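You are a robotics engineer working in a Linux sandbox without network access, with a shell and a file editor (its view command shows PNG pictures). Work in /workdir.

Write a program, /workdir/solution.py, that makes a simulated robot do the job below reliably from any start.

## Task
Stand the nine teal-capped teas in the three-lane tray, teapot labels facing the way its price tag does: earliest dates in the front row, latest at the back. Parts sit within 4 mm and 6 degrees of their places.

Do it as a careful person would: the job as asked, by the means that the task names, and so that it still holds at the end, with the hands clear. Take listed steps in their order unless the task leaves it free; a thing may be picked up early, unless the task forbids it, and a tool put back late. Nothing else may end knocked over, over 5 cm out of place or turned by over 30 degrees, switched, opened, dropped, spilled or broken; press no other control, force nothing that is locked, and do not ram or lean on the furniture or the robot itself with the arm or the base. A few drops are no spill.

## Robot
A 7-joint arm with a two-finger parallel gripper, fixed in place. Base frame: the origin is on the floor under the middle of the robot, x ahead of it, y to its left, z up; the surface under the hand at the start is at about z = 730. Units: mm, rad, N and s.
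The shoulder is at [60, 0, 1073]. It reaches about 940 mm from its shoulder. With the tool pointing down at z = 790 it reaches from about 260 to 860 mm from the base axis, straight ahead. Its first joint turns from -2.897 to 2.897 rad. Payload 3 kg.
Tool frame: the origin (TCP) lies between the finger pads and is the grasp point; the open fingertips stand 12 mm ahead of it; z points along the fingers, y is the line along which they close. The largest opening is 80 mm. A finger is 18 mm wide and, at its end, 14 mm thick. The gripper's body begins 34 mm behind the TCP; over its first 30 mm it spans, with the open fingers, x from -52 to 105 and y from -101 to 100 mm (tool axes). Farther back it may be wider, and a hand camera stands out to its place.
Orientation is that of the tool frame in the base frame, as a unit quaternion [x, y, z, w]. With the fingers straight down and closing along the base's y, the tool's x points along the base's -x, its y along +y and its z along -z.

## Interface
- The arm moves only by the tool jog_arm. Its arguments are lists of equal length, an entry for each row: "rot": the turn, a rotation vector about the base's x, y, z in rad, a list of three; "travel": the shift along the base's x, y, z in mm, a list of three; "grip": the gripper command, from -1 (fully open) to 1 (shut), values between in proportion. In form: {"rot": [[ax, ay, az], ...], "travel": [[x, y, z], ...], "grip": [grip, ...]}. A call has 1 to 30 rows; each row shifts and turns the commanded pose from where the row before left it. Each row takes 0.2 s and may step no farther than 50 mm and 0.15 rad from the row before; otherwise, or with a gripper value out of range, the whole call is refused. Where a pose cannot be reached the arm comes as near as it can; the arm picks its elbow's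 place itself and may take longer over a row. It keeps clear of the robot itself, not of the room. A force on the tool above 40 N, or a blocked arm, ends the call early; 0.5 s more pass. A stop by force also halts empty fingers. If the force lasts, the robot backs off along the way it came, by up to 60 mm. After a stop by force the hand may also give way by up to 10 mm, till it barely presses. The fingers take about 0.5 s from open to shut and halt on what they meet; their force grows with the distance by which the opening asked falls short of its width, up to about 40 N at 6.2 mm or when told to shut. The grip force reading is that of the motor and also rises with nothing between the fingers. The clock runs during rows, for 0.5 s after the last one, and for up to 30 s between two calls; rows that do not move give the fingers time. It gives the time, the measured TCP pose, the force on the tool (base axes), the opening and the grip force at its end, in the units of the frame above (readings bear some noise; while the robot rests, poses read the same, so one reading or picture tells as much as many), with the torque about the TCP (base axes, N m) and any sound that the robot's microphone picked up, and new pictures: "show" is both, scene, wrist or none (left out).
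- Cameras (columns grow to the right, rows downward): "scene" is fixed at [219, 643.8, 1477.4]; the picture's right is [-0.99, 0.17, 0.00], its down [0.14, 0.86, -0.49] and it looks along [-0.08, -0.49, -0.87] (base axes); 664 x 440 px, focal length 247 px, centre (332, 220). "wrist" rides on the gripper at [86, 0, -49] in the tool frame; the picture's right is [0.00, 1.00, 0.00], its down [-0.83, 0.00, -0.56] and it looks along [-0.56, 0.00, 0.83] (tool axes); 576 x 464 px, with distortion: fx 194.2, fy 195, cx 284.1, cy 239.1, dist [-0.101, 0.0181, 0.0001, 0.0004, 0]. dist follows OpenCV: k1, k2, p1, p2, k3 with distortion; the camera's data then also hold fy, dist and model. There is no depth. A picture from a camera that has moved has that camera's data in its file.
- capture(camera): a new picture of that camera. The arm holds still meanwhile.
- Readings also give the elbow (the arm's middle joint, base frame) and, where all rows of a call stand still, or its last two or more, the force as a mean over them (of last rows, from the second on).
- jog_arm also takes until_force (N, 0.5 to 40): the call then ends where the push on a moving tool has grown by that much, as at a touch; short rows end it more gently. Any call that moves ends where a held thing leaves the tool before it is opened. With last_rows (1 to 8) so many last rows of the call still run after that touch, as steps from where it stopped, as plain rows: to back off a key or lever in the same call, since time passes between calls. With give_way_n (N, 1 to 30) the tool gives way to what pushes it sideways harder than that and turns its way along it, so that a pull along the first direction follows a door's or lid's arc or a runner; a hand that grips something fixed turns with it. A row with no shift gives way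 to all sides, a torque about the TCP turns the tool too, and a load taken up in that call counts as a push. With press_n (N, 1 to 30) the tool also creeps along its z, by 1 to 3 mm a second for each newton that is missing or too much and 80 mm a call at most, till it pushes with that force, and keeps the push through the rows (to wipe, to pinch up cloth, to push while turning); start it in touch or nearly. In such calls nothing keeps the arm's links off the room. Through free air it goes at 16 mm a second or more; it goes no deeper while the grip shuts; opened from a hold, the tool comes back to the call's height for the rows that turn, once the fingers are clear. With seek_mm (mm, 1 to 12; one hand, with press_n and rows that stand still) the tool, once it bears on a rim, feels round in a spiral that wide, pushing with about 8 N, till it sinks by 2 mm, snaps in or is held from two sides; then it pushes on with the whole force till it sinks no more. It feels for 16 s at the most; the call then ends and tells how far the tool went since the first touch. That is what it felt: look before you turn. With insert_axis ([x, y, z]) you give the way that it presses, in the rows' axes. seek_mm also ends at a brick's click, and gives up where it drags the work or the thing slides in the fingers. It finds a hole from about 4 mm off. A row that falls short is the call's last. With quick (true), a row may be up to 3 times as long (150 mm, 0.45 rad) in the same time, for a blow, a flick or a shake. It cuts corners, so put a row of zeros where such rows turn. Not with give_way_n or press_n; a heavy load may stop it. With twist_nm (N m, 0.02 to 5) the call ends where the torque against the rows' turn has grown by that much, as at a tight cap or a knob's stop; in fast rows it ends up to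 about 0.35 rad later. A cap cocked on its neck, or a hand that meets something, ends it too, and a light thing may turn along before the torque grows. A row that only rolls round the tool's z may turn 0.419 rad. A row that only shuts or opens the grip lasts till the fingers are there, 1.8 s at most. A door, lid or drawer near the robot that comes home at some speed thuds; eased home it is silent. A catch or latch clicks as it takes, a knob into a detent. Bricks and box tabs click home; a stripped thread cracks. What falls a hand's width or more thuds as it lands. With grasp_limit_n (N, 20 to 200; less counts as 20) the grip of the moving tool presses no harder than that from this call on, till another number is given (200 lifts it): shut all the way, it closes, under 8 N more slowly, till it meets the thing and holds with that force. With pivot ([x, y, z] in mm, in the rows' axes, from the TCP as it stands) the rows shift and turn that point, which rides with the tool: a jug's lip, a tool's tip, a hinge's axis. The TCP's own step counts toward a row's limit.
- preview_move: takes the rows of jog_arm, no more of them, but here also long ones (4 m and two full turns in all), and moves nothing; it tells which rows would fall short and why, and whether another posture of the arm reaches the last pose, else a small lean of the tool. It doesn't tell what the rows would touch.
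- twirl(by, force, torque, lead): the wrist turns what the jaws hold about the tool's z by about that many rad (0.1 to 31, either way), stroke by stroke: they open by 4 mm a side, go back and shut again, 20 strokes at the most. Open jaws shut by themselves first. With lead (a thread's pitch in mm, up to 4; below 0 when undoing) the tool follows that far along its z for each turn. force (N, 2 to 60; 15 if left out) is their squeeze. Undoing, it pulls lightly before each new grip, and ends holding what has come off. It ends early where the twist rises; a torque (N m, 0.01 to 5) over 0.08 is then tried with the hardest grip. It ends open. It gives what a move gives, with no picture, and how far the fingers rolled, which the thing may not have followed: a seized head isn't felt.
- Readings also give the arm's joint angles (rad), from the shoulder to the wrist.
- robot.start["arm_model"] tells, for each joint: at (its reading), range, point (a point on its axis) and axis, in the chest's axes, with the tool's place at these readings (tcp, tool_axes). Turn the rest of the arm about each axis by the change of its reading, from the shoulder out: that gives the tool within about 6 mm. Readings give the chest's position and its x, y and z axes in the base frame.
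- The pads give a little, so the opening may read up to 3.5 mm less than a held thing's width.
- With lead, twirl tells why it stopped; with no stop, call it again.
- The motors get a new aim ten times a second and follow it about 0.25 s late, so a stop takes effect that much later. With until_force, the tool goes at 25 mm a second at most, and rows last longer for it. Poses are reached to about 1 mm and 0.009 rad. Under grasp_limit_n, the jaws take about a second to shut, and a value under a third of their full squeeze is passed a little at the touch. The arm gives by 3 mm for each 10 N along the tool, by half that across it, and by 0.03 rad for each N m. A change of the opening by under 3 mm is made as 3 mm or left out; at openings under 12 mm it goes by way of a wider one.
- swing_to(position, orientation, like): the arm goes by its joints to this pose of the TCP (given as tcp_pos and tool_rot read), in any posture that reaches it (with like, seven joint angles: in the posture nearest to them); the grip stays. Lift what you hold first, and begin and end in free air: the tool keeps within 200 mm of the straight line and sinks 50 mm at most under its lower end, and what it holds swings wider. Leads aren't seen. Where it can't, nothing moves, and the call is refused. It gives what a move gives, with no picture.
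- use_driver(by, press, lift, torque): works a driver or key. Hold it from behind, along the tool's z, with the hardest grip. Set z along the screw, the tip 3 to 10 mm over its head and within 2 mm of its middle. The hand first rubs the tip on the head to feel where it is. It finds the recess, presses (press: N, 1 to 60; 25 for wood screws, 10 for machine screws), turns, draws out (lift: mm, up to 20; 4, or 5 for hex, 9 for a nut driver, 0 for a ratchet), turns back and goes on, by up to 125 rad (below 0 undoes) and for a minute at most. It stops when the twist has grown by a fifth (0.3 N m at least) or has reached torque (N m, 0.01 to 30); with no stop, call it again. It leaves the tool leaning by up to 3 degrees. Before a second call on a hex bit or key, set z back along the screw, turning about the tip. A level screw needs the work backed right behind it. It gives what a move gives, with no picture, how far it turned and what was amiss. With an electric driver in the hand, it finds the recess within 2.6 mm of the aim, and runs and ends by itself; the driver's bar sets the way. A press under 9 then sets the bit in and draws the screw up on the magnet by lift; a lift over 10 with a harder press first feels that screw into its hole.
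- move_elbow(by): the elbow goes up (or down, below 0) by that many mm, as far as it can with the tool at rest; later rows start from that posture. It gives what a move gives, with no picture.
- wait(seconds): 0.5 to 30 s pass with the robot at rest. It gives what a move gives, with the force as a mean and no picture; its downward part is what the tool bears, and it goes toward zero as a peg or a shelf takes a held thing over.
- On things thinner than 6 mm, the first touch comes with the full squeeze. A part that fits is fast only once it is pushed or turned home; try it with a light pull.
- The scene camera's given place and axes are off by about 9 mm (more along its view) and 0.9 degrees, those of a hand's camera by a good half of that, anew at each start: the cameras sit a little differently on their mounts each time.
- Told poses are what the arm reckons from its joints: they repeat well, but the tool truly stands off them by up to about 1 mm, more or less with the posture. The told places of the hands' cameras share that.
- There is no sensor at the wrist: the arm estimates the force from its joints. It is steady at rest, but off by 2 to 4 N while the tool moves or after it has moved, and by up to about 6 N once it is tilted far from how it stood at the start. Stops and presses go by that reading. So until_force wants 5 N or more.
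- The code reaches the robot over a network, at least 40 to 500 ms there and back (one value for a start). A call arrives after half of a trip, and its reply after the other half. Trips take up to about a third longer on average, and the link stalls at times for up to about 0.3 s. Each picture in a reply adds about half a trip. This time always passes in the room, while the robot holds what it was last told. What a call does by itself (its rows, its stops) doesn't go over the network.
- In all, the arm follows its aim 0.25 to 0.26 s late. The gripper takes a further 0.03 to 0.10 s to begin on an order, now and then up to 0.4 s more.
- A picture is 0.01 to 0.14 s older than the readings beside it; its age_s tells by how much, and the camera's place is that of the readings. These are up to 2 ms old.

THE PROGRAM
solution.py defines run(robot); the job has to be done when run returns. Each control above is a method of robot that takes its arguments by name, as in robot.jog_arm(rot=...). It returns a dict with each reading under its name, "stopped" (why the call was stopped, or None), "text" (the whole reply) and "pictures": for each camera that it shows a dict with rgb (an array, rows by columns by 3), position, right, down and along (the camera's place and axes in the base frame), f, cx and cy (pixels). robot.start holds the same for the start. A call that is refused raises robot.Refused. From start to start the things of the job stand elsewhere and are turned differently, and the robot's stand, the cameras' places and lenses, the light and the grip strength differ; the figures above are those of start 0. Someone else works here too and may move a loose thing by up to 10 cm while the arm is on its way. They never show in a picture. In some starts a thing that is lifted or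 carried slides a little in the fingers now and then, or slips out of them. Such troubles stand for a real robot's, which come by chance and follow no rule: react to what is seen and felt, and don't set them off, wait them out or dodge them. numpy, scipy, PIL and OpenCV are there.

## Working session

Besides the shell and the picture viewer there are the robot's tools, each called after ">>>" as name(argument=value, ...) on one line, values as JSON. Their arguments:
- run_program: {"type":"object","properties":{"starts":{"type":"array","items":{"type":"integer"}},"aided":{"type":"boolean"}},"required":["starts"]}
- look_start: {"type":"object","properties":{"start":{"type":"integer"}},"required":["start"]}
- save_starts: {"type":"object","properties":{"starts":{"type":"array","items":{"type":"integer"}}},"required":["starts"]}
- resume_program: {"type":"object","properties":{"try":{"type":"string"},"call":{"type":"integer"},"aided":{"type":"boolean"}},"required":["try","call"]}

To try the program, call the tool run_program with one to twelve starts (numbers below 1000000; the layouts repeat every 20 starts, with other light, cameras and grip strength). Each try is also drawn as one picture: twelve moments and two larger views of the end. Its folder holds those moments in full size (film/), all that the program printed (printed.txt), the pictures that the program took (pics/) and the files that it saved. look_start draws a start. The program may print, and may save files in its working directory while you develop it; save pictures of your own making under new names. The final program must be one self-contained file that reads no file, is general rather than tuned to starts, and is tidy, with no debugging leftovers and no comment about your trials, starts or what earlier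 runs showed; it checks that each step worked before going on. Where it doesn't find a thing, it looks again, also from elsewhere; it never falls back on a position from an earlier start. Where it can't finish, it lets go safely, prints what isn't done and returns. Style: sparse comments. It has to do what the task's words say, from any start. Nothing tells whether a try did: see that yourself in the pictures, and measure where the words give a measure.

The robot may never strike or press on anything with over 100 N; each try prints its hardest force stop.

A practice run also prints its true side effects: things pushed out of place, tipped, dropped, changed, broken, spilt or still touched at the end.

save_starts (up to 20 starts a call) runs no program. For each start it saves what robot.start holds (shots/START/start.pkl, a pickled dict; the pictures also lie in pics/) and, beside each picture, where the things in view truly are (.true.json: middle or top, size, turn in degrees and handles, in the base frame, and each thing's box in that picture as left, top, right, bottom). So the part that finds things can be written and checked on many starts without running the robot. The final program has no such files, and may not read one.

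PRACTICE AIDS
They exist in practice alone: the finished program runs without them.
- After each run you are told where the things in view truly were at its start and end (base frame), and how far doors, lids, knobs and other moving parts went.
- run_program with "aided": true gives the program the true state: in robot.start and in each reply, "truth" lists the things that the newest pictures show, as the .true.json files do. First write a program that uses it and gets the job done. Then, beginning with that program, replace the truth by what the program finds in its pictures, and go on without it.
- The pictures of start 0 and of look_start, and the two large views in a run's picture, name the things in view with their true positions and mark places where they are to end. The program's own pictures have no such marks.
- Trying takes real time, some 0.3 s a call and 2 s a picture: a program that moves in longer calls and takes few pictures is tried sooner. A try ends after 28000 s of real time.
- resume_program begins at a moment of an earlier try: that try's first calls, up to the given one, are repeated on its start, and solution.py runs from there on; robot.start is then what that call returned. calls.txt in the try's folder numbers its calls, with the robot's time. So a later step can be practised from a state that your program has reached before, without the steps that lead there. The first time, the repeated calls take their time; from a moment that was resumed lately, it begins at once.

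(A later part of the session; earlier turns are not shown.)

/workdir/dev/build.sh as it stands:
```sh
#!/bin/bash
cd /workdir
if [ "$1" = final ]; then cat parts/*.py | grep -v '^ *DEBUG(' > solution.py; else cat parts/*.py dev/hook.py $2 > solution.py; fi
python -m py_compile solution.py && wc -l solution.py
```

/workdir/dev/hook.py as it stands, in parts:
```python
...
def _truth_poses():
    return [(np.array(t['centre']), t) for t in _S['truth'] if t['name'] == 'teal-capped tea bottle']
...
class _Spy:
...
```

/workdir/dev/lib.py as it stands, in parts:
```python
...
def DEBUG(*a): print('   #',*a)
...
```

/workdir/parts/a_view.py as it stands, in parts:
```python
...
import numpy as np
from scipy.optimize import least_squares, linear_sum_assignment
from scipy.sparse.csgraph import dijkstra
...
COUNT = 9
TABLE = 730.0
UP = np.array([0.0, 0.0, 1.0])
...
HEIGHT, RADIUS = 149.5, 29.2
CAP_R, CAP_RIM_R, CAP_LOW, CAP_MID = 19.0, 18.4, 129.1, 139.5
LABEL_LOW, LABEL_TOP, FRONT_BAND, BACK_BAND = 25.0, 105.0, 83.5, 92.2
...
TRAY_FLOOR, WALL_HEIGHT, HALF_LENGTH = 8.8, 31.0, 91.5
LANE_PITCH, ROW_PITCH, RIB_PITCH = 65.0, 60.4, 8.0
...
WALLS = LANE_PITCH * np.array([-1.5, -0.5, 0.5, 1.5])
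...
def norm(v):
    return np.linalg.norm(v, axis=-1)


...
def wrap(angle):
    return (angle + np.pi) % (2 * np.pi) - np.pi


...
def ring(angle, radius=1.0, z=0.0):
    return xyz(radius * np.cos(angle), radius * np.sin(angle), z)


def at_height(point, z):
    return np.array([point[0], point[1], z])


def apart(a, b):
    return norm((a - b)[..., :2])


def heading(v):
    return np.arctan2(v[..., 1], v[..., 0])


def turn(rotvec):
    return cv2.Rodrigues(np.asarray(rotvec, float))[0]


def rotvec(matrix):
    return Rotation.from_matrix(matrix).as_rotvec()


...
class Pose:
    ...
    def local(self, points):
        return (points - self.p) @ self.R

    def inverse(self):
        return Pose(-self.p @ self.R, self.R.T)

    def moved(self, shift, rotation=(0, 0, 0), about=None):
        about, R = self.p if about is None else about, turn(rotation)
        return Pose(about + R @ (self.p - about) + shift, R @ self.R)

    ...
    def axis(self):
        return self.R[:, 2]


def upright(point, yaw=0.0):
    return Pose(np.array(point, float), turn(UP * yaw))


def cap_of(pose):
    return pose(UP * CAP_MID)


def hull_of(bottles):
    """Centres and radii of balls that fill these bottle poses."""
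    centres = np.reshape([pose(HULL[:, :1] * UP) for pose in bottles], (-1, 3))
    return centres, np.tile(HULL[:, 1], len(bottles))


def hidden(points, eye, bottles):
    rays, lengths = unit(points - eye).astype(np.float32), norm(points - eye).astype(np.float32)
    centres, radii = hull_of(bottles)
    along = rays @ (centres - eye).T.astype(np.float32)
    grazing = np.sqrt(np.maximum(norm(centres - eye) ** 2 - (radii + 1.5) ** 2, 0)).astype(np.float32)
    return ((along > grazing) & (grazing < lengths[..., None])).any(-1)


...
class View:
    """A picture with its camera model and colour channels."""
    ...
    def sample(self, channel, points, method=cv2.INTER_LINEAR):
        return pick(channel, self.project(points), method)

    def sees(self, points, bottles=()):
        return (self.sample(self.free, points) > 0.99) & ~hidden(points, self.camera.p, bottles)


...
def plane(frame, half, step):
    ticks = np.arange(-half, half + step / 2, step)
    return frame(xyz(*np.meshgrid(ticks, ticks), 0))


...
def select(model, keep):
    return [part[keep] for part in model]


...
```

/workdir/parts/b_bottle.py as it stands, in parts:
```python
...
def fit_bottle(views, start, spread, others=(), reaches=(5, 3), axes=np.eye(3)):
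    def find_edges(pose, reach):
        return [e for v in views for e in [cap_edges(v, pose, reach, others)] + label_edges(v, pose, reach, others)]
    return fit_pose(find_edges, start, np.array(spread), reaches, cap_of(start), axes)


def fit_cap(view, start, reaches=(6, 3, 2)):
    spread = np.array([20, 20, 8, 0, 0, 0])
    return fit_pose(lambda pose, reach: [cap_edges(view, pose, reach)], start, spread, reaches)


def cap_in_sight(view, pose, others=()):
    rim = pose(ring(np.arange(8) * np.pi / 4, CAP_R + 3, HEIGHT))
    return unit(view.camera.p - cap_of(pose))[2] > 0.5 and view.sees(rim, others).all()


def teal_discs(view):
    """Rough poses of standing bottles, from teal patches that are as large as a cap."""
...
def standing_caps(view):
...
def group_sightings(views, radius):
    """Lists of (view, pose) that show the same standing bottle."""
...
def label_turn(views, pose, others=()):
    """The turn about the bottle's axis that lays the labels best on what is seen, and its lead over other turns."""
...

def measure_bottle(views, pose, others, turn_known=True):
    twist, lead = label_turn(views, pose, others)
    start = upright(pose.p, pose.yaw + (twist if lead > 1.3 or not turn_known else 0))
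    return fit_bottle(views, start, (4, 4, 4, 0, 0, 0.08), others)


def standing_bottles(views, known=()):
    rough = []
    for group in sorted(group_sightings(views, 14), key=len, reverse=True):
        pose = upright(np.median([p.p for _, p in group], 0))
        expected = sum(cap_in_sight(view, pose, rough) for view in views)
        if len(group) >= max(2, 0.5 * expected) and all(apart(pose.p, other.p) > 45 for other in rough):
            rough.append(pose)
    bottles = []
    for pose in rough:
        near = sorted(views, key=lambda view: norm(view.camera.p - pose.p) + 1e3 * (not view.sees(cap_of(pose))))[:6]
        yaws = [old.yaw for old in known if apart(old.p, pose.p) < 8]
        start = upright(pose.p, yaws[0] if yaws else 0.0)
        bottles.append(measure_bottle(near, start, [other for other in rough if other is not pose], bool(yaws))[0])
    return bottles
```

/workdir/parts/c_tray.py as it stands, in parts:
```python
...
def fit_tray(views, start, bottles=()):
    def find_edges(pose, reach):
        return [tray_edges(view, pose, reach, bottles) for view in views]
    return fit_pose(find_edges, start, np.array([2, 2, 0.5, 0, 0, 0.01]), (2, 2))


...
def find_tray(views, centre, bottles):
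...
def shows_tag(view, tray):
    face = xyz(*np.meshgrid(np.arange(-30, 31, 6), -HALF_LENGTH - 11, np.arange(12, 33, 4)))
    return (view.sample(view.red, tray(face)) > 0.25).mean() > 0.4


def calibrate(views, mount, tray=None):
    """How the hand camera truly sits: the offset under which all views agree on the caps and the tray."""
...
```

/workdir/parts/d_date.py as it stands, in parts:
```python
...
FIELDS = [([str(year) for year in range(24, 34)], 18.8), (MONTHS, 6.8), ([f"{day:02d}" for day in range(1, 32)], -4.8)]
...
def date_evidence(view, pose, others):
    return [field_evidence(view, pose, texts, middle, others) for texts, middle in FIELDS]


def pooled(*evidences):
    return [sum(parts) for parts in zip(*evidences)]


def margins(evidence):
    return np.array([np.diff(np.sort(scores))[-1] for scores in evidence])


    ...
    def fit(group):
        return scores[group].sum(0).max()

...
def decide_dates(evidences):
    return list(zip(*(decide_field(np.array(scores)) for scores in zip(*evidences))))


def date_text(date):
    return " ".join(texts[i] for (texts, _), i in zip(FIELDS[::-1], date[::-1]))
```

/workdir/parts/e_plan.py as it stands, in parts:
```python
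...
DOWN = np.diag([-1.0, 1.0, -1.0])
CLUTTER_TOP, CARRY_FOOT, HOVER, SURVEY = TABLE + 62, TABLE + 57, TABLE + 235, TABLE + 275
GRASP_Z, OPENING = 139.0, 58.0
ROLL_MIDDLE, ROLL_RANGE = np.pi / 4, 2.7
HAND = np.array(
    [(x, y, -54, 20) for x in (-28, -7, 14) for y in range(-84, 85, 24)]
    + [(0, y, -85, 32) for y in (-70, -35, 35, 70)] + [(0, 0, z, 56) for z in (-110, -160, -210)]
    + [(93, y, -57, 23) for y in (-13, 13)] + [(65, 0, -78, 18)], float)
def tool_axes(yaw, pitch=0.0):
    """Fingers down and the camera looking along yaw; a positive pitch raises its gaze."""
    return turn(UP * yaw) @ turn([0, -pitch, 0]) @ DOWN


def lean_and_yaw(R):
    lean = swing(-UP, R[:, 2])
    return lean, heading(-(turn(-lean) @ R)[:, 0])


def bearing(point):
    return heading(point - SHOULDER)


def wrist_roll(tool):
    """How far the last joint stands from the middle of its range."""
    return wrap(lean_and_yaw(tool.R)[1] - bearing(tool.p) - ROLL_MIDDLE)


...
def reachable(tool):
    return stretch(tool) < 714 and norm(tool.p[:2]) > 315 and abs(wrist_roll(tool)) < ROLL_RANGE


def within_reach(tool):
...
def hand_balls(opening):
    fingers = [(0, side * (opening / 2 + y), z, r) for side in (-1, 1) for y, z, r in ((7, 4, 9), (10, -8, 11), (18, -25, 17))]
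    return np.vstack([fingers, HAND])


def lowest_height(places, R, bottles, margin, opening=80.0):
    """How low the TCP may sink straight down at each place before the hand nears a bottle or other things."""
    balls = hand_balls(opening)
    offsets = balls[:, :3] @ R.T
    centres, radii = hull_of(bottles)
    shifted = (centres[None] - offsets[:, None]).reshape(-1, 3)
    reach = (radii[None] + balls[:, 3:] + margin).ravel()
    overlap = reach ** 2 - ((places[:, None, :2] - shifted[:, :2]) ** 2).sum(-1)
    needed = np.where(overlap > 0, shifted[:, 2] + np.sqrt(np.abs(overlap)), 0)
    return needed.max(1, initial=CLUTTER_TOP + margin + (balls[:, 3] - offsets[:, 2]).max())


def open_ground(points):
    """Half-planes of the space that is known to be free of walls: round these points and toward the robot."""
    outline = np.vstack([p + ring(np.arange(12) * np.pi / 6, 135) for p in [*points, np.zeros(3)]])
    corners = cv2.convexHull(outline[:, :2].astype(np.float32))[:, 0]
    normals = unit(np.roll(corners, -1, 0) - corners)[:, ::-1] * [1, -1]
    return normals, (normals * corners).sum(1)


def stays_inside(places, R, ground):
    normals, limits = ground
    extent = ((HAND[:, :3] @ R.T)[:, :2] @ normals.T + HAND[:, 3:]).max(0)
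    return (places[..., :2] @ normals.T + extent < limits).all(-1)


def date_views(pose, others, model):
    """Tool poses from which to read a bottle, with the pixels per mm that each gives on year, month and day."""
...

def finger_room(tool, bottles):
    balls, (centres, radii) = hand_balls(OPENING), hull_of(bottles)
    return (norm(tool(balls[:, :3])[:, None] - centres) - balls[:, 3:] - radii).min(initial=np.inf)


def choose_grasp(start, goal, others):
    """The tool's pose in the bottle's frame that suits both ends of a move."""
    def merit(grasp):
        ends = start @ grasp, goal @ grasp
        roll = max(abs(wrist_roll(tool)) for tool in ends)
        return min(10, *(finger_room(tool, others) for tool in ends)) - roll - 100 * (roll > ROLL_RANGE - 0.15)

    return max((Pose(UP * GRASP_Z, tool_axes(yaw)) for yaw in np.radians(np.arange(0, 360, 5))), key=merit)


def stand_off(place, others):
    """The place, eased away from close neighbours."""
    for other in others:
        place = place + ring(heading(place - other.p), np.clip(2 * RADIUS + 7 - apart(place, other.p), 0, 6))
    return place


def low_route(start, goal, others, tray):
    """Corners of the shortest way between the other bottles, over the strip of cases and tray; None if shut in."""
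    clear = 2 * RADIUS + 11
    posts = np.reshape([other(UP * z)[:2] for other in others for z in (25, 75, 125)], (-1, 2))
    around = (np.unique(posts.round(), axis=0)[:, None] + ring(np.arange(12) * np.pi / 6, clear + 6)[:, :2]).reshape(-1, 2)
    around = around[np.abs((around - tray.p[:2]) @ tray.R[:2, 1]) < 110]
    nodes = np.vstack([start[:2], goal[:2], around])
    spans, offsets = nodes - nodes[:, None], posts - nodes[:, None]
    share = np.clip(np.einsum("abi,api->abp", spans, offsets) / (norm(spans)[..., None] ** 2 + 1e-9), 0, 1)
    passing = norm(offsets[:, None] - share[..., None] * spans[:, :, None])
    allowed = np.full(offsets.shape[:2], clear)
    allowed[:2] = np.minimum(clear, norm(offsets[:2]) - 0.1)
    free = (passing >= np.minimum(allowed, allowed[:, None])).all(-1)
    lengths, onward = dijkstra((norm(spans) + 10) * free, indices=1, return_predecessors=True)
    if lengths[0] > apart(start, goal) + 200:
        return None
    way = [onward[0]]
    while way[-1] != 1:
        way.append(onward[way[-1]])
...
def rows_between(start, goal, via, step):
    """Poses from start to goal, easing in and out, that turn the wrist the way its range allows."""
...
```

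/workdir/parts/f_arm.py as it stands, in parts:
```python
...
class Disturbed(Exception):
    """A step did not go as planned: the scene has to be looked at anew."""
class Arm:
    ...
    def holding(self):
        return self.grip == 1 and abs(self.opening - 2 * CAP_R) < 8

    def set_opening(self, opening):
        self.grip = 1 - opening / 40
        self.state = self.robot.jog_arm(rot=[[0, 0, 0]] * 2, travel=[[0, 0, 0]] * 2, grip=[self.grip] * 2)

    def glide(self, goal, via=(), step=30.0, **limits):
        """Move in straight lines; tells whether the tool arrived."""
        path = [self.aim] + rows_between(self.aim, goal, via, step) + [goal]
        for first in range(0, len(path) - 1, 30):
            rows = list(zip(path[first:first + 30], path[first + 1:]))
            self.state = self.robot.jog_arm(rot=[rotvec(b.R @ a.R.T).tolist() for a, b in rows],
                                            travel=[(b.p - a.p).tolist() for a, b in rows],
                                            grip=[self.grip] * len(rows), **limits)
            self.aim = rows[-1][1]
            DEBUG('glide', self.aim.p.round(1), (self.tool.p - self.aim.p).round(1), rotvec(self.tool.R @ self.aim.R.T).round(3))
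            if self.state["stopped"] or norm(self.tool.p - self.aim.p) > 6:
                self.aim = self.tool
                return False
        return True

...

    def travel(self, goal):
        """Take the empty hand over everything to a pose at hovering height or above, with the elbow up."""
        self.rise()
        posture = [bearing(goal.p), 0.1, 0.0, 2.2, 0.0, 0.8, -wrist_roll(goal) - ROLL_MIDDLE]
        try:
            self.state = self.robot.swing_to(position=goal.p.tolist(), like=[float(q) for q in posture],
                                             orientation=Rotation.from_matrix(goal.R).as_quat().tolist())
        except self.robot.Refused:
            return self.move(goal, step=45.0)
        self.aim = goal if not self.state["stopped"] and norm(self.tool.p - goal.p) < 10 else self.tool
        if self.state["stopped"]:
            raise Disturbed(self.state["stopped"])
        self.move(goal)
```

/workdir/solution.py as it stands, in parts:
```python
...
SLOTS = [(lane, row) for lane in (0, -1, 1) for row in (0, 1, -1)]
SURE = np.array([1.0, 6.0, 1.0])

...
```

View /workdir/dev/m.png

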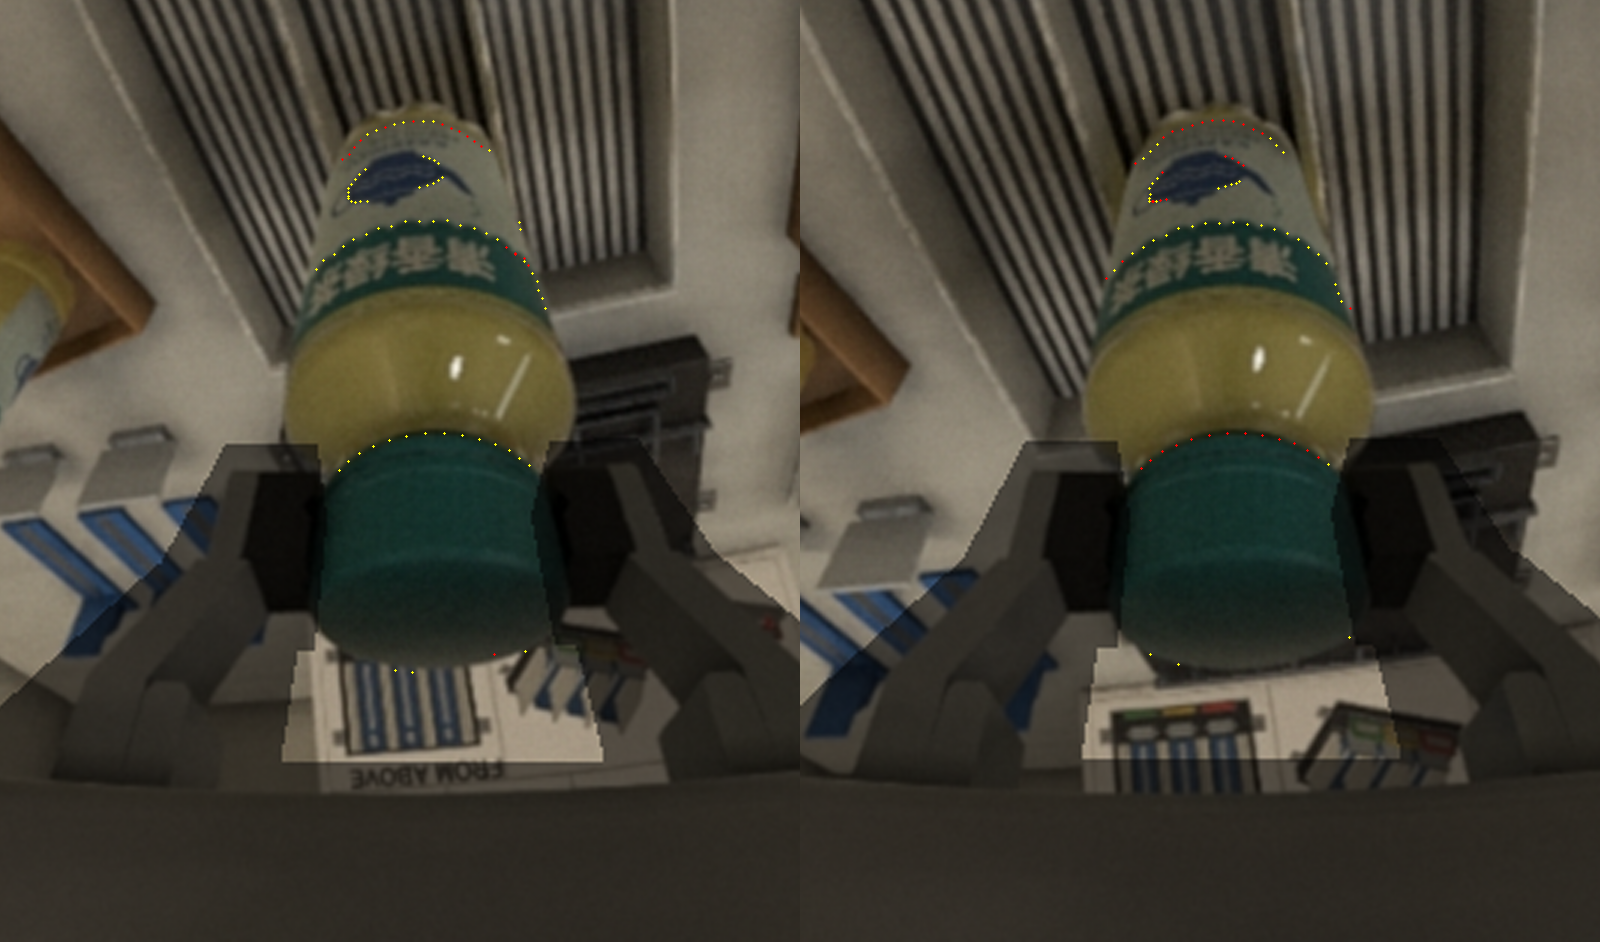

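```bash
cd /workdir && python - <<'E'
s=open('parts/b_bottle.py').read()
a=s.index('def measure_bottle')
s=s[:a]+'''def measure_bottle(views, pose, others, turn_known=True):
    twist, lead = label_turn(views, pose, others)
    start = pose.moved(0, pose.axis * twist) if lead > 1.3 or not turn_known else pose
    return fit_bottle(views, start, (3, 3, 3, 0, 0, 0.06), others, axes=pose.R)


def measure_held(view, expected, others):
    """The held bottle's pose: as expected, unless one that has slid or swung in the fingers fits clearly better."""
    pose, support = fit_bottle([view], expected, (0.3, 0.3, 0.3, 0.02, 0.03, 0.1), others, (5, 3), view.tool.R)
    swings = np.arange(-1.6, 1.7, 0.16) if support < 0.55 else [0.0]
    starts = [expected.moved(0, view.tool.R[:, 1] * angle, view.tool.p) for angle in swings]
    loose = [fit_bottle([view], start, (4, 0.7, 6, 0.02, 0.15, 0.15), others, (14, 6, 3), view.tool.R) for start in starts]
    best = max(loose, key=lambda fit: fit[1])
    return best if best[1] > support + 0.1 else (pose, support)


def nearest_views(views, point):
    return sorted(views, key=lambda view: norm(view.camera.p - point) + 1e3 * (not view.sees(point)))[:6]


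def standing_bottles(views, known=()):
    rough = []
    for group in sorted(group_sightings(views, 14), key=len, reverse=True):
        pose = upright(np.median([p.p for _, p in group], 0))
        expected = sum(cap_in_sight(view, pose, rough) for view in views)
        if len(group) >= max(2, 0.5 * expected) and all(apart(pose.p, other.p) > 36 for other in rough):
            rough.append(pose)
    bottles = []
    for cap in rough:
        near, others = nearest_views(views, cap_of(cap)), [other for other in rough if other is not cap]
        yaws = [old.yaw for old in known if apart(old.p, cap.p) < 8 and stands(old)]
        pose, support = measure_bottle(near, upright(cap.p, yaws[0] if yaws else 0.0), others, bool(yaws))
        leaning, leaning_support = fit_bottle(near, pose, (3, 3, 3, 0.1, 0.1, 0.06), others, (8, 5, 3))
        DEBUG('standing', [pose], support, leaning_support, np.degrees(np.arccos(leaning.axis[2])).round(1))
        if leaning_support > max(support + 0.15, 0.6) and not stands(leaning):
            bottles.append(leaning)
        elif support > 0.55:
            bottles.append(pose)
    return bottles


def colour_vote(views, channel, points, others):
    """From -1 to 1: how much the views that see each point agree that it has this colour."""
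    total, count = 0.0, 1.0
    for view in views:
        seen = view.sees(points, others)
        total = total + seen * np.clip(10 * view.sample(getattr(view, channel), points) - 1.7, -1, 1)
        count = count + seen
    return total / count


def fallen_bottle(views, centre, others):
    """The pose of a bottle that lies or leans somewhere round the centre, or None."""
    views = nearest_views(views, at_height(centre, TABLE + RADIUS))
    grid = np.array([plane(upright(at_height(centre, TABLE + z)), 270, 6) for z in range(20, 180, 8)])
    teal = gaussian_filter(np.array([colour_vote(views, "teal", layer, others) for layer in grid]), (1.0, 1.3, 1.3))
    peaks = (teal == maximum_filter(teal, 5)) & (teal > 0.1)
    turns = np.array([turn(ring(azimuth, tilt)) for tilt in np.radians(np.arange(7, 125, 7))
                      for azimuth in np.radians(np.arange(0, 360, 6))])
    tea = np.vstack([ring(np.arange(8) * np.pi / 4, 21, z - CAP_MID) for z in (8, 18, 110)])
    fits = []
    for cap in grid[peaks][np.argsort(-teal[peaks])[:5]]:
        points = cap + tea @ turns.transpose(0, 2, 1)
        score = colour_vote(views, "yellow", points, others).mean(1) - 2 * (points[..., 2].min(1) < TABLE - 4)
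        for _ in range(2):
            R = turns[score.argmax()]
            score[turns[:, :, 2] @ R[:, 2] > 0.96] = -9
            pose = Pose(cap - R[:, 2] * CAP_MID, R)
            for reaches in ((8, 5), (5, 3, 3)):
                pose = pose.moved(0, pose.axis * label_turn(views, pose, others)[0])
                pose, support = fit_bottle(views, pose, (8, 8, 8, 0.15, 0.15, 0.15), others, reaches)
            DEBUG('fallen', [pose], support)
            if gap_between([pose], others) > -12:
                fits.append((support, pose))
    support, pose = max(fits, key=lambda fit: fit[0], default=(0, None))
    return pose if support > 0.55 else None


'''
open('parts/b_bottle.py','w').write(s)
s=open('parts/a_view.py').read()
s=s.replace("from scipy.optimize","from scipy.ndimage import gaussian_filter, maximum_filter\nfrom scipy.optimize")
s=s.replace('''def hull_of(''','''def stands(pose):
    return pose.axis[2] > np.cos(np.radians(4))


def hull_of(''')
s=s.replace('''def hidden(''','''def clearance(balls, other_balls):
    (centres, radii), (other_centres, other_radii) = balls, other_balls
    return (norm(centres[:, None] - other_centres) - radii[:, None] - other_radii).min(initial=np.inf)


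def gap_between(bottles, others):
    return clearance(hull_of(bottles), hull_of(others))


def hidden(''')
open('parts/a_view.py','w').write(s)

s=open('parts/e_plan.py').read()
a=s.index('def finger_room');b=s.index('def choose_grasp')
s=s[:a]+'''def finger_room(tool, bottles):
    balls = hand_balls(OPENING)
    return clearance((tool(balls[:, :3]), balls[:, 3]), hull_of(bottles))


def in_the_way(other, pose, grasp):
    """Whether another bottle hinders the hand from coming straight down on, or with, a bottle in this pose."""
    tool = pose @ grasp
    return lowest_height(tool.p[None], tool.R, [other], 5, 80, 0)[0] > tool.p[2]


def headroom(tool, tray):
    """How far the hand's body stays above the tray, the cases and the things behind them."""
    x, y, z = tray.local(tool(HAND[:, :3])).T
    over_tray = (np.abs(x) < WALLS[-1] + 20) & (np.abs(y) < HALF_LENGTH + 30)
    below = np.select([y > 140, over_tray], [CLUTTER_TOP, tray.p[2] + WALL_HEIGHT], CASE_RIM)
    return (tray.p[2] + z - HAND[:, 3] - below).min()


def fingers_meet_walls(tool, opening, tray):
    tips = [(x, side * (opening / 2 + y), 12) for x in (-9, 9) for side in (-1, 1) for y in (-8, 0, 7, 14)]
    x, y, z = tray.local(tool(tips)).T
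    on_wall = (np.abs(x[:, None] - WALLS).min(1) < 5) | (np.abs(y) > HALF_LENGTH - 3)
    return (on_wall & (z < WALL_HEIGHT) & (np.abs(x) < WALLS[-1] + 5) & (np.abs(y) < HALF_LENGTH + 10)).any()


def fallen_grasps(pose):
    """Grasps from above on a fallen bottle: by the cap, to stand it up, or by the body, to shift it."""
    down = heading(-pose.R[2])
    for pitch in (0.0, 0.3, 0.6, 0.8, 1.0, 1.15, 1.3):
        yield Pose(UP * GRASP_Z - ring(down, 2 * np.sin(pitch)), tool_axes(down, pitch))
    for z, flip in product((65, 45, 85), (0, np.pi)):
        yield Pose(UP * z - ring(down, 4), tool_axes(down, np.pi / 2) @ turn(UP * flip))


def by_cap(grasp):
    return grasp.p[2] > LABEL_TOP


def awkwardness(tool):
    """A leaning hand suits the arm best when it points across the line from the shoulder."""
    outward = tool.axis @ ring(bearing(tool.p))
    return abs(outward - 0.2) + 0.3 * abs(wrist_roll(tool)) + 50 * (not reachable(tool))


'''+s[b:]
s=s.replace("margin, opening=80.0):","margin, opening=80.0, ground=CLUTTER_TOP):").replace("initial=CLUTTER_TOP + margin","initial=ground + margin")
s=s.replace("CLUTTER_TOP, CARRY_FOOT, HOVER, SURVEY = TABLE + 62, TABLE + 57, TABLE + 235, TABLE + 275\n","CASE_RIM, CLUTTER_TOP, OVER_CAPS = TABLE + 26, TABLE + 62, TABLE + 175\nCARRY_FOOT, HOVER, SURVEY = TABLE + 55, TABLE + 235, TABLE + 275\n")
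open('parts/e_plan.py','w').write(s)

s=open('parts/f_arm.py').read()
a=s.index('    def glide');b=s.index('    def travel')
s=s[:a]+'''    def rows(self, path):
        steps = list(zip(path, path[1:]))
        return dict(rot=[rotvec(b.R @ a.R.T).tolist() for a, b in steps],
                    travel=[(b.p - a.p).tolist() for a, b in steps], grip=[self.grip] * len(steps))

    def can_pass(self, *goals):
        path = [self.aim]
        for goal in goals:
            path += rows_between(path[-1], goal, (), 30.0)[::-5][::-1]
        try:
            return "would fall short" not in self.robot.preview_move(**self.rows(path))["text"]
        except self.robot.Refused:
            return False

    def glide(self, goal, via=(), step=30.0, **limits):
        """Move in straight lines; tells whether the tool arrived."""
        path = [self.aim] + rows_between(self.aim, goal, via, step) + [goal]
        for first in range(0, len(path) - 1, 30):
            part = path[first:first + 31]
            self.state, self.aim = self.robot.jog_arm(**self.rows(part), **limits), part[-1]
            DEBUG('glide', self.aim.p.round(1), (self.tool.p - self.aim.p).round(1), rotvec(self.tool.R @ self.aim.R.T).round(3))
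            if self.state["stopped"] or norm(self.tool.p - self.aim.p) > 6 or not matches(self.tool, self.aim, 6, 3):
                self.aim = self.tool
                return False
        return True

    def move(self, goal, via=(), step=30.0, **limits):
        if not self.glide(goal, via, step, **limits):
            raise Disturbed(self.state["stopped"] or "a place is out of reach")

    def rise(self):
        """Go straight up till the hand is over the caps, and take out a strong lean."""
        depth = (HAND[:, 3] - HAND[:, :3] @ self.aim.R[2]).max()
        height = max(HOVER, OVER_CAPS + depth)
        if self.tool.p[2] < height - 3:
            self.glide(raised_to(self.aim, height), step=20.0)
        lean, yaw = lean_and_yaw(self.aim.R)
        if norm(lean) > 0.45 and self.tool.p[2] > height - 15:
            self.glide(within_reach(Pose(self.aim.p, tool_axes(yaw))))

'''+s[b:]
open('parts/f_arm.py','w').write(s)
s=open('parts/a_view.py').read()
s=s.replace('''def cap_of(''','''def raised_to(pose, z):
    return Pose(at_height(pose.p, z), pose.R)


def matches(a, b, shift, degrees):
    return apart(a.p, b.p) < shift and norm(rotvec(a.R @ b.R.T)) < np.radians(degrees)


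def cap_of(''')
open('parts/a_view.py','w').write(s)
E
cat > parts/g_job.py <<'E'
# ---------------------------------------------------------------- the job

SLOTS = [(lane, row) for lane in (0, -1, 1) for row in (0, 1, -1)]
SURE = np.array([1.0, 6.0, 1.0])


class Bottle:
    def __init__(self, pose):
        self.pose = pose
        self.evidence = [np.zeros(len(texts)) for texts, _ in FIELDS]
        self.readings = self.placings = 0

    @property
    def dated(self):
        lead = margins(self.evidence)
        return (lead >= SURE).all() or (self.readings >= 2 and lead[1] >= SURE[1]) or (self.readings >= 4 and lead[1] > 1)


def cluster_centres(points):
    points, centres = np.reshape(points, (-1, 3)), []
    while len(points):
        near = apart(points, points[apart(points, points.mean(0)).argmax()]) < 250
        centres.append(points[near].mean(0))
        points = points[~near]
    return sorted(centres, key=bearing)


class Job:
    def __init__(self, robot):
        self.robot, self.arm = robot, Arm(robot)
        self.mount = np.zeros(6)
        self.tray = self.view = self.grasp = None
        self.bottles, self.homes, self.tried = [], [], []

    def poses(self, but=None):
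        return [bottle.pose for bottle in self.bottles if bottle is not but]

    def slots(self):
        return [self.tray @ upright((lane * LANE_PITCH, row * ROW_PITCH - 0.3, 0), -np.pi / 2) for lane, row in SLOTS]

    def over_tray(self, point):
        return (np.abs(self.tray.local(point)[:2]) < [WALLS[-1], HALF_LENGTH]).all()

    def free_places(self, but=None):
        places = self.homes + [slot.p for slot in self.slots()]
        return [p for p in places if gap_between([upright(p)], self.poses(but)) > (-2 if self.over_tray(p) else 6)]

    # Looking

    def look(self):
        picture = self.robot.capture(camera="wrist")["pictures"]["wrist"]
        self.view = View(picture, self.mount, self.arm.tool, self.arm.opening)
        return self.view

    def look_from(self, place, yaw, pitch=0.0):
        roll = wrist_roll(Pose(place, tool_axes(yaw)))
        yaw += np.clip(roll, -ROLL_RANGE, ROLL_RANGE) - roll
        self.arm.travel(within_reach(Pose(place, tool_axes(yaw, pitch))))
        return self.look()

    def look_around(self, spot, offset=0.0, height=SURVEY):
        return [self.look_from(at_height(spot, height), bearing(spot) + ROLL_MIDDLE + offset + roll, -0.1)
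                for roll in (-2.1, 0.0, 2.1)]

    def caps_in_scene(self):
        scene = View(self.robot.capture(camera="scene")["pictures"]["scene"], np.zeros(6))
        return [pose.p for pose in teal_discs(scene) if 250 < norm(pose.p[:2]) < 980]

    def locate_tray(self, views, spot, offset):
        for shift in [np.zeros(3), *ring(offset + np.arange(4) * np.pi / 2, 120)]:
            views += self.look_around(spot + shift, offset, HOVER)
            views.append(self.look_from(at_height(spot + shift, HOVER), bearing(spot) + offset, -0.4))
            if self.tray is None:
                self.mount = calibrate(views, self.mount)
            bottles = standing_bottles(views)
            tray = find_tray(views[-4:], spot + shift, bottles)
            if tray is None:
                continue
            for end in sorted((tray, tray.moved(0, UP * np.pi)), key=lambda end: -end.R[:, 1] @ end.p):
                views.append(self.look_from(at_height(end([0, -95, 0]), HOVER), end.yaw + np.pi / 2))
                if shows_tag(views[-1], end):
                    self.mount = calibrate(views, self.mount, end)
                    return fit_tray(views, end, bottles)[0]
        raise Disturbed("the tray with its price tag was not found")

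    def survey(self, offset):
        """Find the tray and all bottles."""
        self.arm.rise()
        self.arm.set_opening(80)
        spots = cluster_centres([pose.p for pose in self.poses()] or self.caps_in_scene())
        if len(spots) < 2 and self.tray is None:
            here = self.arm.tool.p
            sighted = [pose.p for view in self.look_around(here, offset, SURVEY + 100) for pose in standing_caps(view)]
            self.look_from(ring(bearing(here) - offset, 330, SURVEY + 100), bearing(here))
            spots = cluster_centres(sighted + self.caps_in_scene()) or [here]
        views = [view for spot in spots for view in self.look_around(spot, offset)]
        if self.tray is None:
            self.tray = self.locate_tray(views, np.mean(spots, 0), offset)
        found = standing_bottles(views, self.poses())
        if len(found) < COUNT:
            found = self.search(views, found, offset)
        DEBUG('found', found, self.tray)
        if len(found) != COUNT:
            raise Disturbed(f"{len(found)} teas were found instead of {COUNT}")
        self.adopt(found)
        self.homes = self.homes or [pose.p for pose in found if stands(pose) and not self.over_tray(pose.p)]

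    def search(self, views, found, offset):
        """Look closer where a tea was last or a cap was glimpsed, then farther out."""
        hints = [pose.p for pose in self.poses()] + self.caps_in_scene()
        spots = cluster_centres([p for p in hints if all(apart(p, pose.p) > 45 for pose in found)]) or [self.tray.p]
        fallen = []
        for spot in spots + [spots[0] + self.tray.R @ shift for shift in ([200, 0, 0], [-200, 0, 0], [0, 130, 0])]:
            if stays_inside(spot, DOWN, open_ground(self.homes + spots + [pose.p for pose in found])):
                views += self.look_around(spot, offset + 0.5, HOVER)
            found = [pose for pose in standing_bottles(views, self.poses()) if gap_between([pose], fallen) > -12]
            while len(found + fallen) < COUNT and (pose := fallen_bottle(views, spot, found + fallen)):
                views += self.look_around(pose(UP * HEIGHT / 2), offset - 0.5, HOVER)
                fallen.append(fallen_bottle(views, pose(UP * HEIGHT / 2), found + fallen) or pose)
            if len(found + fallen) >= COUNT:
                break
        return found + fallen

    def adopt(self, found):
        """Keep what is known of each bottle whose identity is certain."""
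        for shift, degrees in ((15, 20), (40, 40), (np.inf, 360)):
            missed = [bottle for bottle in self.bottles if bottle.pose not in found]
            strays = [pose for pose in found if pose not in self.poses()]
            near = np.reshape([matches(b.pose, pose, shift, degrees) for b in missed for pose in strays], (len(missed), len(strays)))
            for i, k in np.argwhere(near):
                if near[i].sum() == near[:, k].sum() == 1:
                    missed[i].pose = strays[k]
        known = {bottle.pose: bottle for bottle in self.bottles}
        self.bottles = [known.get(pose) or Bottle(pose) for pose in found]

    def confirm(self, bottle):
        """Check on a new picture that the bottles under the hand stand as known, and measure this one."""
        view = self.look()
        for other in self.bottles:
            close = stands(other.pose) and apart(other.pose.p, view.camera.p) < 170
            if close and cap_in_sight(view, other.pose, self.poses(other)):
                pose, support = fit_cap(view, other.pose)
                if support < 0.5 or apart(pose.p, other.pose.p) > 8:
                    raise Disturbed("a tea is not where it was")
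        if any(all(apart(cap.p, cap_of(pose)) > 25 for pose in self.poses()) for cap in standing_caps(view)):
            raise Disturbed("a tea stands in a new place")
        if cap_in_sight(view, bottle.pose, self.poses(bottle)):
            pose, support = measure_bottle([view], bottle.pose, self.poses(bottle))
            DEBUG('confirm', [pose], support, (pose.p - bottle.pose.p).round(1), np.degrees(wrap(pose.yaw - bottle.pose.yaw)).round(1))
            if support < 0.4 or not matches(pose, bottle.pose, 8, 15):
                raise Disturbed("a tea does not stand as it did")
            bottle.pose = pose

    # Reading

    def read(self, bottle):
        others = self.poses(bottle)
        tools, qualities = date_views(bottle.pose, others, self.view)
        DEBUG('read', self.bottles.index(bottle), qualities.max(0, initial=0).round(2))
        if bottle.readings or qualities.max(0, initial=0).min() < 1.05:
            self.carry(bottle, self.reading_pose(bottle))
            self.arm.set_opening(80)
            tools, qualities = date_views(bottle.pose, others, self.look())
        bottle.readings += 1
        for _ in range(min(3, len(tools))):
            wanted = 0.15 + (margins(bottle.evidence) < SURE) * [1, 2, 1]
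            best = np.argmax(np.clip(qualities, 0.4, 1.5) @ wanted)
            tool = tools[best]
            DEBUG('view', qualities[best].round(2))
            qualities[[matches(tool, other, 15, 20) for other in tools]] = 0
            self.arm.travel(raised_to(tool, HOVER))
            self.confirm(bottle)
            self.arm.move(tool, step=15.0)
            view = self.look()
            pose, support = fit_bottle([view], bottle.pose, (2, 2, 2, 0, 0, 0.04), others)
            DEBUG('low', [pose], support)
            bottle.evidence = pooled(bottle.evidence, date_evidence(view, pose if support > 0.4 else bottle.pose, others))
            DEBUG('margins', margins(bottle.evidence).round(1))
            if bottle.dated:
                break

    def reading_pose(self, bottle):
        """A pose in which the bottle shows its date to the camera."""
        def merit(pose):
            best = date_views(pose, self.poses(bottle), self.view)[1].max(0, initial=0)
            return min(best.min(), 1.5) - 0.03 * abs(wrap(pose.yaw - bottle.pose.yaw))

        place = self.parking(bottle).p if self.over_tray(bottle.pose.p) else bottle.pose.p
        return max((upright(place, bottle.pose.yaw + k * np.pi / 4) for k in range(1, 8)), key=merit)

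    def parking(self, bottle, suits=lambda pose: True):
        poses = [pose for pose in (upright(p, bottle.pose.yaw) for p in self.free_places()) if suits(pose)]
        if not poses:
            raise Disturbed("there is no room to set a tea aside")
        return min(poses, key=lambda pose: apart(pose.p, bottle.pose.p) + 1e3 * self.over_tray(pose.p))

    # Handling

    def in_hand(self, bottle):
        """Measure where the held bottle is and how it sits in the fingers."""
        if not self.arm.holding:
            raise Disturbed("a tea slipped out of the fingers")
        view = self.look()
        pose, support = measure_held(view, view.tool @ self.grasp.inverse(), self.poses(bottle))
        DEBUG('in_hand', [pose], support, view.tool.local(pose(UP * GRASP_Z)).round(1), np.degrees(rotvec(view.tool.R.T @ pose.R @ self.grasp.R)).round(1))
        if support > 0.4:
            self.grasp = pose.inverse() @ view.tool
        bottle.pose = view.tool @ self.grasp.inverse()
        return bottle.pose

    def grip(self, bottle):
        self.grasp = bottle.pose.inverse() @ self.arm.aim
        self.arm.set_opening(0)
        if not self.arm.holding:
            raise Disturbed("the fingers missed a tea")

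    def carry(self, bottle, goal):
        """Take a standing bottle by its cap and stand it at the goal, low over the table where there is a way."""
        others = self.poses(bottle)
        grasp = choose_grasp(bottle.pose, goal, others)
        self.arm.travel(raised_to(bottle.pose @ grasp, HOVER))
        self.arm.set_opening(OPENING)
        self.arm.move((bottle.pose @ grasp).moved(UP * 50))
        self.confirm(bottle)
        start = bottle.pose
        self.arm.move(start @ grasp, step=12.0)
        self.grip(bottle)
        try:
            if apart(start.p, goal.p) < 10:
                self.arm.move(self.arm.aim.moved(UP * 6), step=5.0)
                self.arm.move(upright(start.p + UP * 6, goal.yaw) @ grasp)
            else:
                self.arm.move(raised_to(start, CARRY_FOOT) @ grasp, step=15.0)
                self.in_hand(bottle)
                others += [cap for cap in standing_caps(self.view) if all(apart(cap.p, p.p) > 10 for p in self.poses())]
                above = upright(at_height(stand_off(goal.p, others), CARRY_FOOT), goal.yaw)
                end, corners = above @ self.grasp, low_route(start.p, above.p, others, self.tray)
                DEBUG('route', corners)
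                if corners is None:
                    self.lift_clear(bottle)
                    self.arm.move(within_reach(raised_to(above, OVER_CAPS) @ self.grasp))
                    self.in_hand(bottle)
                    self.arm.move(above @ self.grasp, step=12.0)
                else:
                    self.arm.move(end, [at_height(corner, end.p[2]) for corner in corners], step=25.0)
            self.set_down(bottle, goal)
        except Disturbed:
            bottle.pose = self.arm.tool @ self.grasp.inverse()
            raise
        self.arm.move(self.arm.aim.moved(UP * 50), step=15.0)
        self.confirm(bottle)

    def lift_clear(self, bottle):
        """Lift the held bottle over all others: straight up as far as the arm reaches, then inward."""
        centres, radii = hull_of([bottle.pose])
        start = self.arm.aim
        heights = start.p[2] + np.linspace(0, OVER_CAPS - (centres[:, 2] - radii).min() - 10, 9)[1:]
        way = [within_reach(raised_to(start, z)) for z in heights]
        self.arm.move(way[-1], [tool.p for tool in way[:-1]], step=15.0)

    def set_down(self, bottle, goal, slack=0.0):
        pose = self.in_hand(bottle)
        for attempt in range(4):
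            height = max(pose.p[2], goal.p[2]) + 4 * (attempt > 0)
            wanted, tool = raised_to(goal, height) @ self.grasp, self.arm.tool
            self.arm.move(self.arm.aim.moved(wanted.p - tool.p, rotvec(wanted.R @ tool.R.T)), step=5.0)
            self.arm.glide(self.arm.aim.moved(UP * (goal.p[2] - 7 - height)), step=4.0, until_force=6 + attempt)
            pose = self.in_hand(bottle)
            DEBUG('touch', (pose.p - goal.p).round(1), np.degrees(rotvec(pose.R @ goal.R.T)).round(1))
            loose = slack + attempt
            if abs(pose.p[2] - goal.p[2]) < 3 + loose and matches(pose, goal, 1.3 + 0.7 * loose, 2 + loose):
                self.arm.set_opening(OPENING)
                bottle.pose = upright(pose.p, pose.yaw)
                return
        raise Disturbed("a tea would not go into its place")

    def let_go(self):
        """Lower whatever is held until it rests, open the fingers and take the hand clear."""
        if self.arm.holding:
            self.arm.glide(raised_to(self.arm.aim, TABLE + 25), step=4.0, until_force=8)
        if self.arm.grip == 1:
            self.arm.set_opening(np.clip(self.arm.opening + 18, OPENING, 80))
        self.arm.rise()

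    # Fallen bottles

    def rests_for(self, bottle, grasp):
        """Where a fallen bottle can be put with this grasp, best first: (cost, pose)."""
        if by_cap(grasp):
            poses = [upright(p, yaw) for p in self.free_places(bottle) for yaw in np.radians(np.arange(0, 360, 20))]
        else:
            tools = [Pose(at_height(p, p[2] + RADIUS + 4), tool_axes(self.tray.yaw + yaw))
                     for p in cluster_centres(self.homes) for yaw in np.radians([-35, 0, 35, 145, 180, 215])]
            poses = [tool @ grasp.inverse() for tool in tools]
            poses = [pose for pose in poses if pose.axis @ (pose.p - self.tray.p) > 0 > pose.axis @ self.tray.R[:, 1] - 0.1]
        others = self.poses(bottle)
        costs = [awkwardness(pose @ grasp) + 0.3 * max(0, 8 - headroom(pose @ grasp, self.tray))
                 + 0.05 * max(0, 10 - gap_between([pose], others))
                 + 3 * sum(hinders(other, pose, grasp) for other in others) for pose in poses]
        return sorted(zip(costs, poses), key=lambda rest: rest[0])

    def plan_rescue(self, bottle):
        plans = []
        for grasp in fallen_grasps(bottle.pose):
            tool = bottle.pose @ grasp
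            if tool.axis[2] > -0.6 or not reachable(tool):
                continue
            cost = (1 + tool.axis[2]) + 0.3 * max(0, 8 - headroom(tool, self.tray))
            cost += sum(in_the_way(other, bottle.pose, grasp) for other in self.poses(bottle))
            cost += 12 * fingers_meet_walls(tool, OPENING, self.tray) if by_cap(grasp) else 6
            cost += 8 * sum(matches(tool, earlier, 15, 12) for earlier in self.tried)
            plans += [(cost + extra / 3, grasp, rest) for extra, rest in self.rests_for(bottle, grasp)[:1]]
        DEBUG('plans', [(round(float(c), 1), round(g.p[2]), round(float(np.arccos(-g.R[2, 2])), 2)) for c, g, r in plans])
        if not plans:
            raise Disturbed("a fallen tea is out of reach")
        return min(plans, key=lambda plan: plan[0])[1:]

    def rescue(self, bottle):
        """Stand a fallen bottle up, or, where its cap is shut in, lay it in the open first."""
        grasp, rest = self.plan_rescue(bottle)

        def suits(pose):
            return not in_the_way(pose, bottle.pose, grasp) and not hinders(pose, rest, grasp)

        for other in sorted(self.bottles, key=lambda other: apart(other.pose.p, bottle.pose.p)):
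            if stands(other.pose) and not suits(other.pose):
                self.carry(other, self.parking(other, suits))
        self.tried.append(bottle.pose @ grasp)
        self.arm.travel(within_reach(raised_to(bottle.pose @ grasp, HOVER)))
        self.arm.set_opening(OPENING if by_cap(grasp) else 76)
        self.confirm(bottle)
        tool = bottle.pose @ grasp
        self.arm.move(tool.moved(UP * 45), step=15.0)
        self.arm.glide(tool, step=4.0, until_force=7)
        if norm(self.arm.tool.p - tool.p) > 22:
            raise Disturbed("the fingers did not get down to a fallen tea")
        self.grip(bottle)
        self.lift_clear(bottle)
        self.in_hand(bottle)
        if by_cap(grasp):
            self.arm.move(within_reach(raised_to(self.arm.aim, OVER_CAPS + GRASP_Z)), step=20.0)
        for _, rest in self.rests_for(bottle, self.grasp)[:40]:
            above = raised_to(rest @ self.grasp, self.arm.aim.p[2])
            if self.arm.can_pass(above, rest @ self.grasp):
                self.arm.move(above)
                self.in_hand(bottle)
                self.arm.move(raised_to(rest @ self.grasp, above.p[2]))
                self.arm.move(rest.moved(UP * 45) @ self.grasp, step=15.0)
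                if by_cap(grasp):
                    self.set_down(bottle, rest, slack=2.0)
                break
        self.let_go()

    # Deciding

    def misplaced(self):
        """(bottle, its slot) for all that are not there yet."""
        dates, slots = decide_dates([bottle.evidence for bottle in self.bottles]), self.slots()
        rows = {row: sorted(dates)[3 * row + 3:3 * row + 6] for row in (-1, 0, 1)}
        gaps = np.array([[apart(slot.p, pose.p) for pose in self.poses()] for slot in slots])
        wrong = np.array([[date not in rows[row] for date in dates] for _, row in SLOTS])
        chosen = [self.bottles[i] for i in linear_sum_assignment(gaps ** 2 + 1e7 * (gaps > 20) + 1e9 * wrong)[1]]
        DEBUG('assign', [date_text(dates[self.bottles.index(b)]) for b in chosen])
        return [(bottle, slot) for bottle, slot in zip(chosen, slots)
                if not matches(bottle.pose, slot, *((2.5, 4.5) if bottle.placings < 3 else (4, 6)))]

    def fill_tray(self):
        def blockers(bottle, slot):
            return [other for other, _ in moves if other is not bottle and apart(other.pose.p, slot.p) < 2 * RADIUS]

        def urgency(move):
            bottle, slot = move
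            others = self.poses(bottle)
            corners = low_route(bottle.pose.p, stand_off(slot.p, others), others, self.tray)
            lane, row = np.round(self.tray.local(slot.p)[:2] / ROW_PITCH)
            return bool(blockers(*move)), abs(lane), abs(row), 9 if corners is None else len(corners)

        for _ in range(3 * COUNT):
            moves = self.misplaced()
            if not moves:
                return
            bottle, slot = min(moves, key=urgency)
            for other in blockers(bottle, slot):
                self.carry(other, self.parking(other))
            self.carry(bottle, slot)
            bottle.placings += 1

    def advance(self):
        """Do the next part of the job; tells whether nothing was left to do."""
        fallen = [bottle for bottle in self.bottles if not stands(bottle.pose)]
        if fallen:
            self.rescue(max(fallen, key=lambda bottle: bottle.pose(UP * HEIGHT / 2)[2]))
            return False
        for bottle in sorted(self.bottles, key=lambda bottle: bearing(bottle.pose.p)):
            while not bottle.dated:
                if bottle.readings >= 5:
                    raise Disturbed("a date could not be read")
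                self.read(bottle)
        done = not self.misplaced()
        self.fill_tray()
        return done

    def work(self):
        """Gives what is left undone, or None."""
        trouble = None
        for attempt in range(ROUNDS):
            try:
                self.survey(0.5 * np.sin(2.4 * attempt))
                if self.advance():
                    return None
                trouble = "some teas are not in their places"
            except (Disturbed, self.robot.Refused) as error:
                trouble = str(error)
                print("Looking again:", trouble)
                DEBUG('TROUBLE', trouble)
                self.let_go()
        return trouble


def run(robot):
    job = Job(robot)
    try:
        trouble = job.work()
    finally:
        job.let_go()
    print(f"Not done: {trouble}." if trouble else "All nine teas stand in the tray, earliest dates in front.")
E
python - <<'E'
s=open('/workdir/parts/g_job.py').read()
s=s.replace("SURE = np","ROUNDS = 20\nSURE = np")
open('/workdir/parts/g_job.py','w').write(s)
s=open('/workdir/parts/e_plan.py').read()
s=s.replace("def headroom(","""def hinders(other, pose, grasp):
    return apart(other.p, pose.p) < 320 and (gap_between([pose], [other]) < -2 or in_the_way(other, pose, grasp))


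def headroom(""")
open('/workdir/parts/e_plan.py','w').write(s)
s=open('/workdir/parts/f_arm.py').read()
s=s.replace("abs(self.opening - 2 * CAP_R) < 8","self.opening > CAP_R").replace("self.grip = 1 - opening / 40","self.grip = float(1 - opening / 40)")
open('/workdir/parts/f_arm.py','w').write(s)
E
cat > dev/drop.py <<'E'


# test harness: lets go of bottles at random moments of the carry; dates are taken from the truth
DROP_P, DROP_MAX = 0.45, 3
ROUNDS = 16
_base = _Spy.__getattr__
def _jog(s, **k):
    if not hasattr(s, 'rng') or callable(s.rng):
        s.rng = np.random.default_rng(int(abs(s.start['pictures']['wrist']['rgb'].sum())) + SEED); s.drops = 0
    T = np.array(k['travel'])
    caller = [f.function for f in __import__('inspect').stack(0)[1:5]]
    if k['grip'][0] == 1 and norm(T[:, :2].sum(0)) > 80 and caller[2] == 'carry' and caller[3] == 'fill_tray' and s.drops < DROP_MAX and s.rng.random() < DROP_P:
        s.drops += 1; n = int(s.rng.uniform(.2, .9) * len(T))
        k = dict(rot=k['rot'][:n + 2], travel=k['travel'][:n + 2], grip=([1] * n + [-.4] * 2)[:len(T)])
        _base(s, 'jog_arm')(**k)
        r = dict(_base(s, 'jog_arm')(rot=[[0, 0, 0]], travel=[[0, 0, 0]], grip=[1]))
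        r['stopped'] = 'DROP'
        return r
    return _base(s, 'jog_arm')(**k)
_Spy.jog_arm = _jog
def _read(self, bottle):
    T = _truth_poses()
    if len(T) != 9:
        self.look_from(at_height(self.tray([0, -150, 0]), 1100), self.tray.yaw + np.pi / 2); T = _truth_poses()
    i = np.argmin([apart(t[0], bottle.pose.p) for t in T]); m = [7, 2, 4, 4, 7, 2, 7, 2, 4][i]
    DEBUG('fake read', i)
    for e, k in zip(bottle.evidence, (3, m, m)): e[k] = 20
Job.read = _read
SEED = 0
E
dev/build.sh dev dev/drop.py
```

```text
1504 solution.py
```

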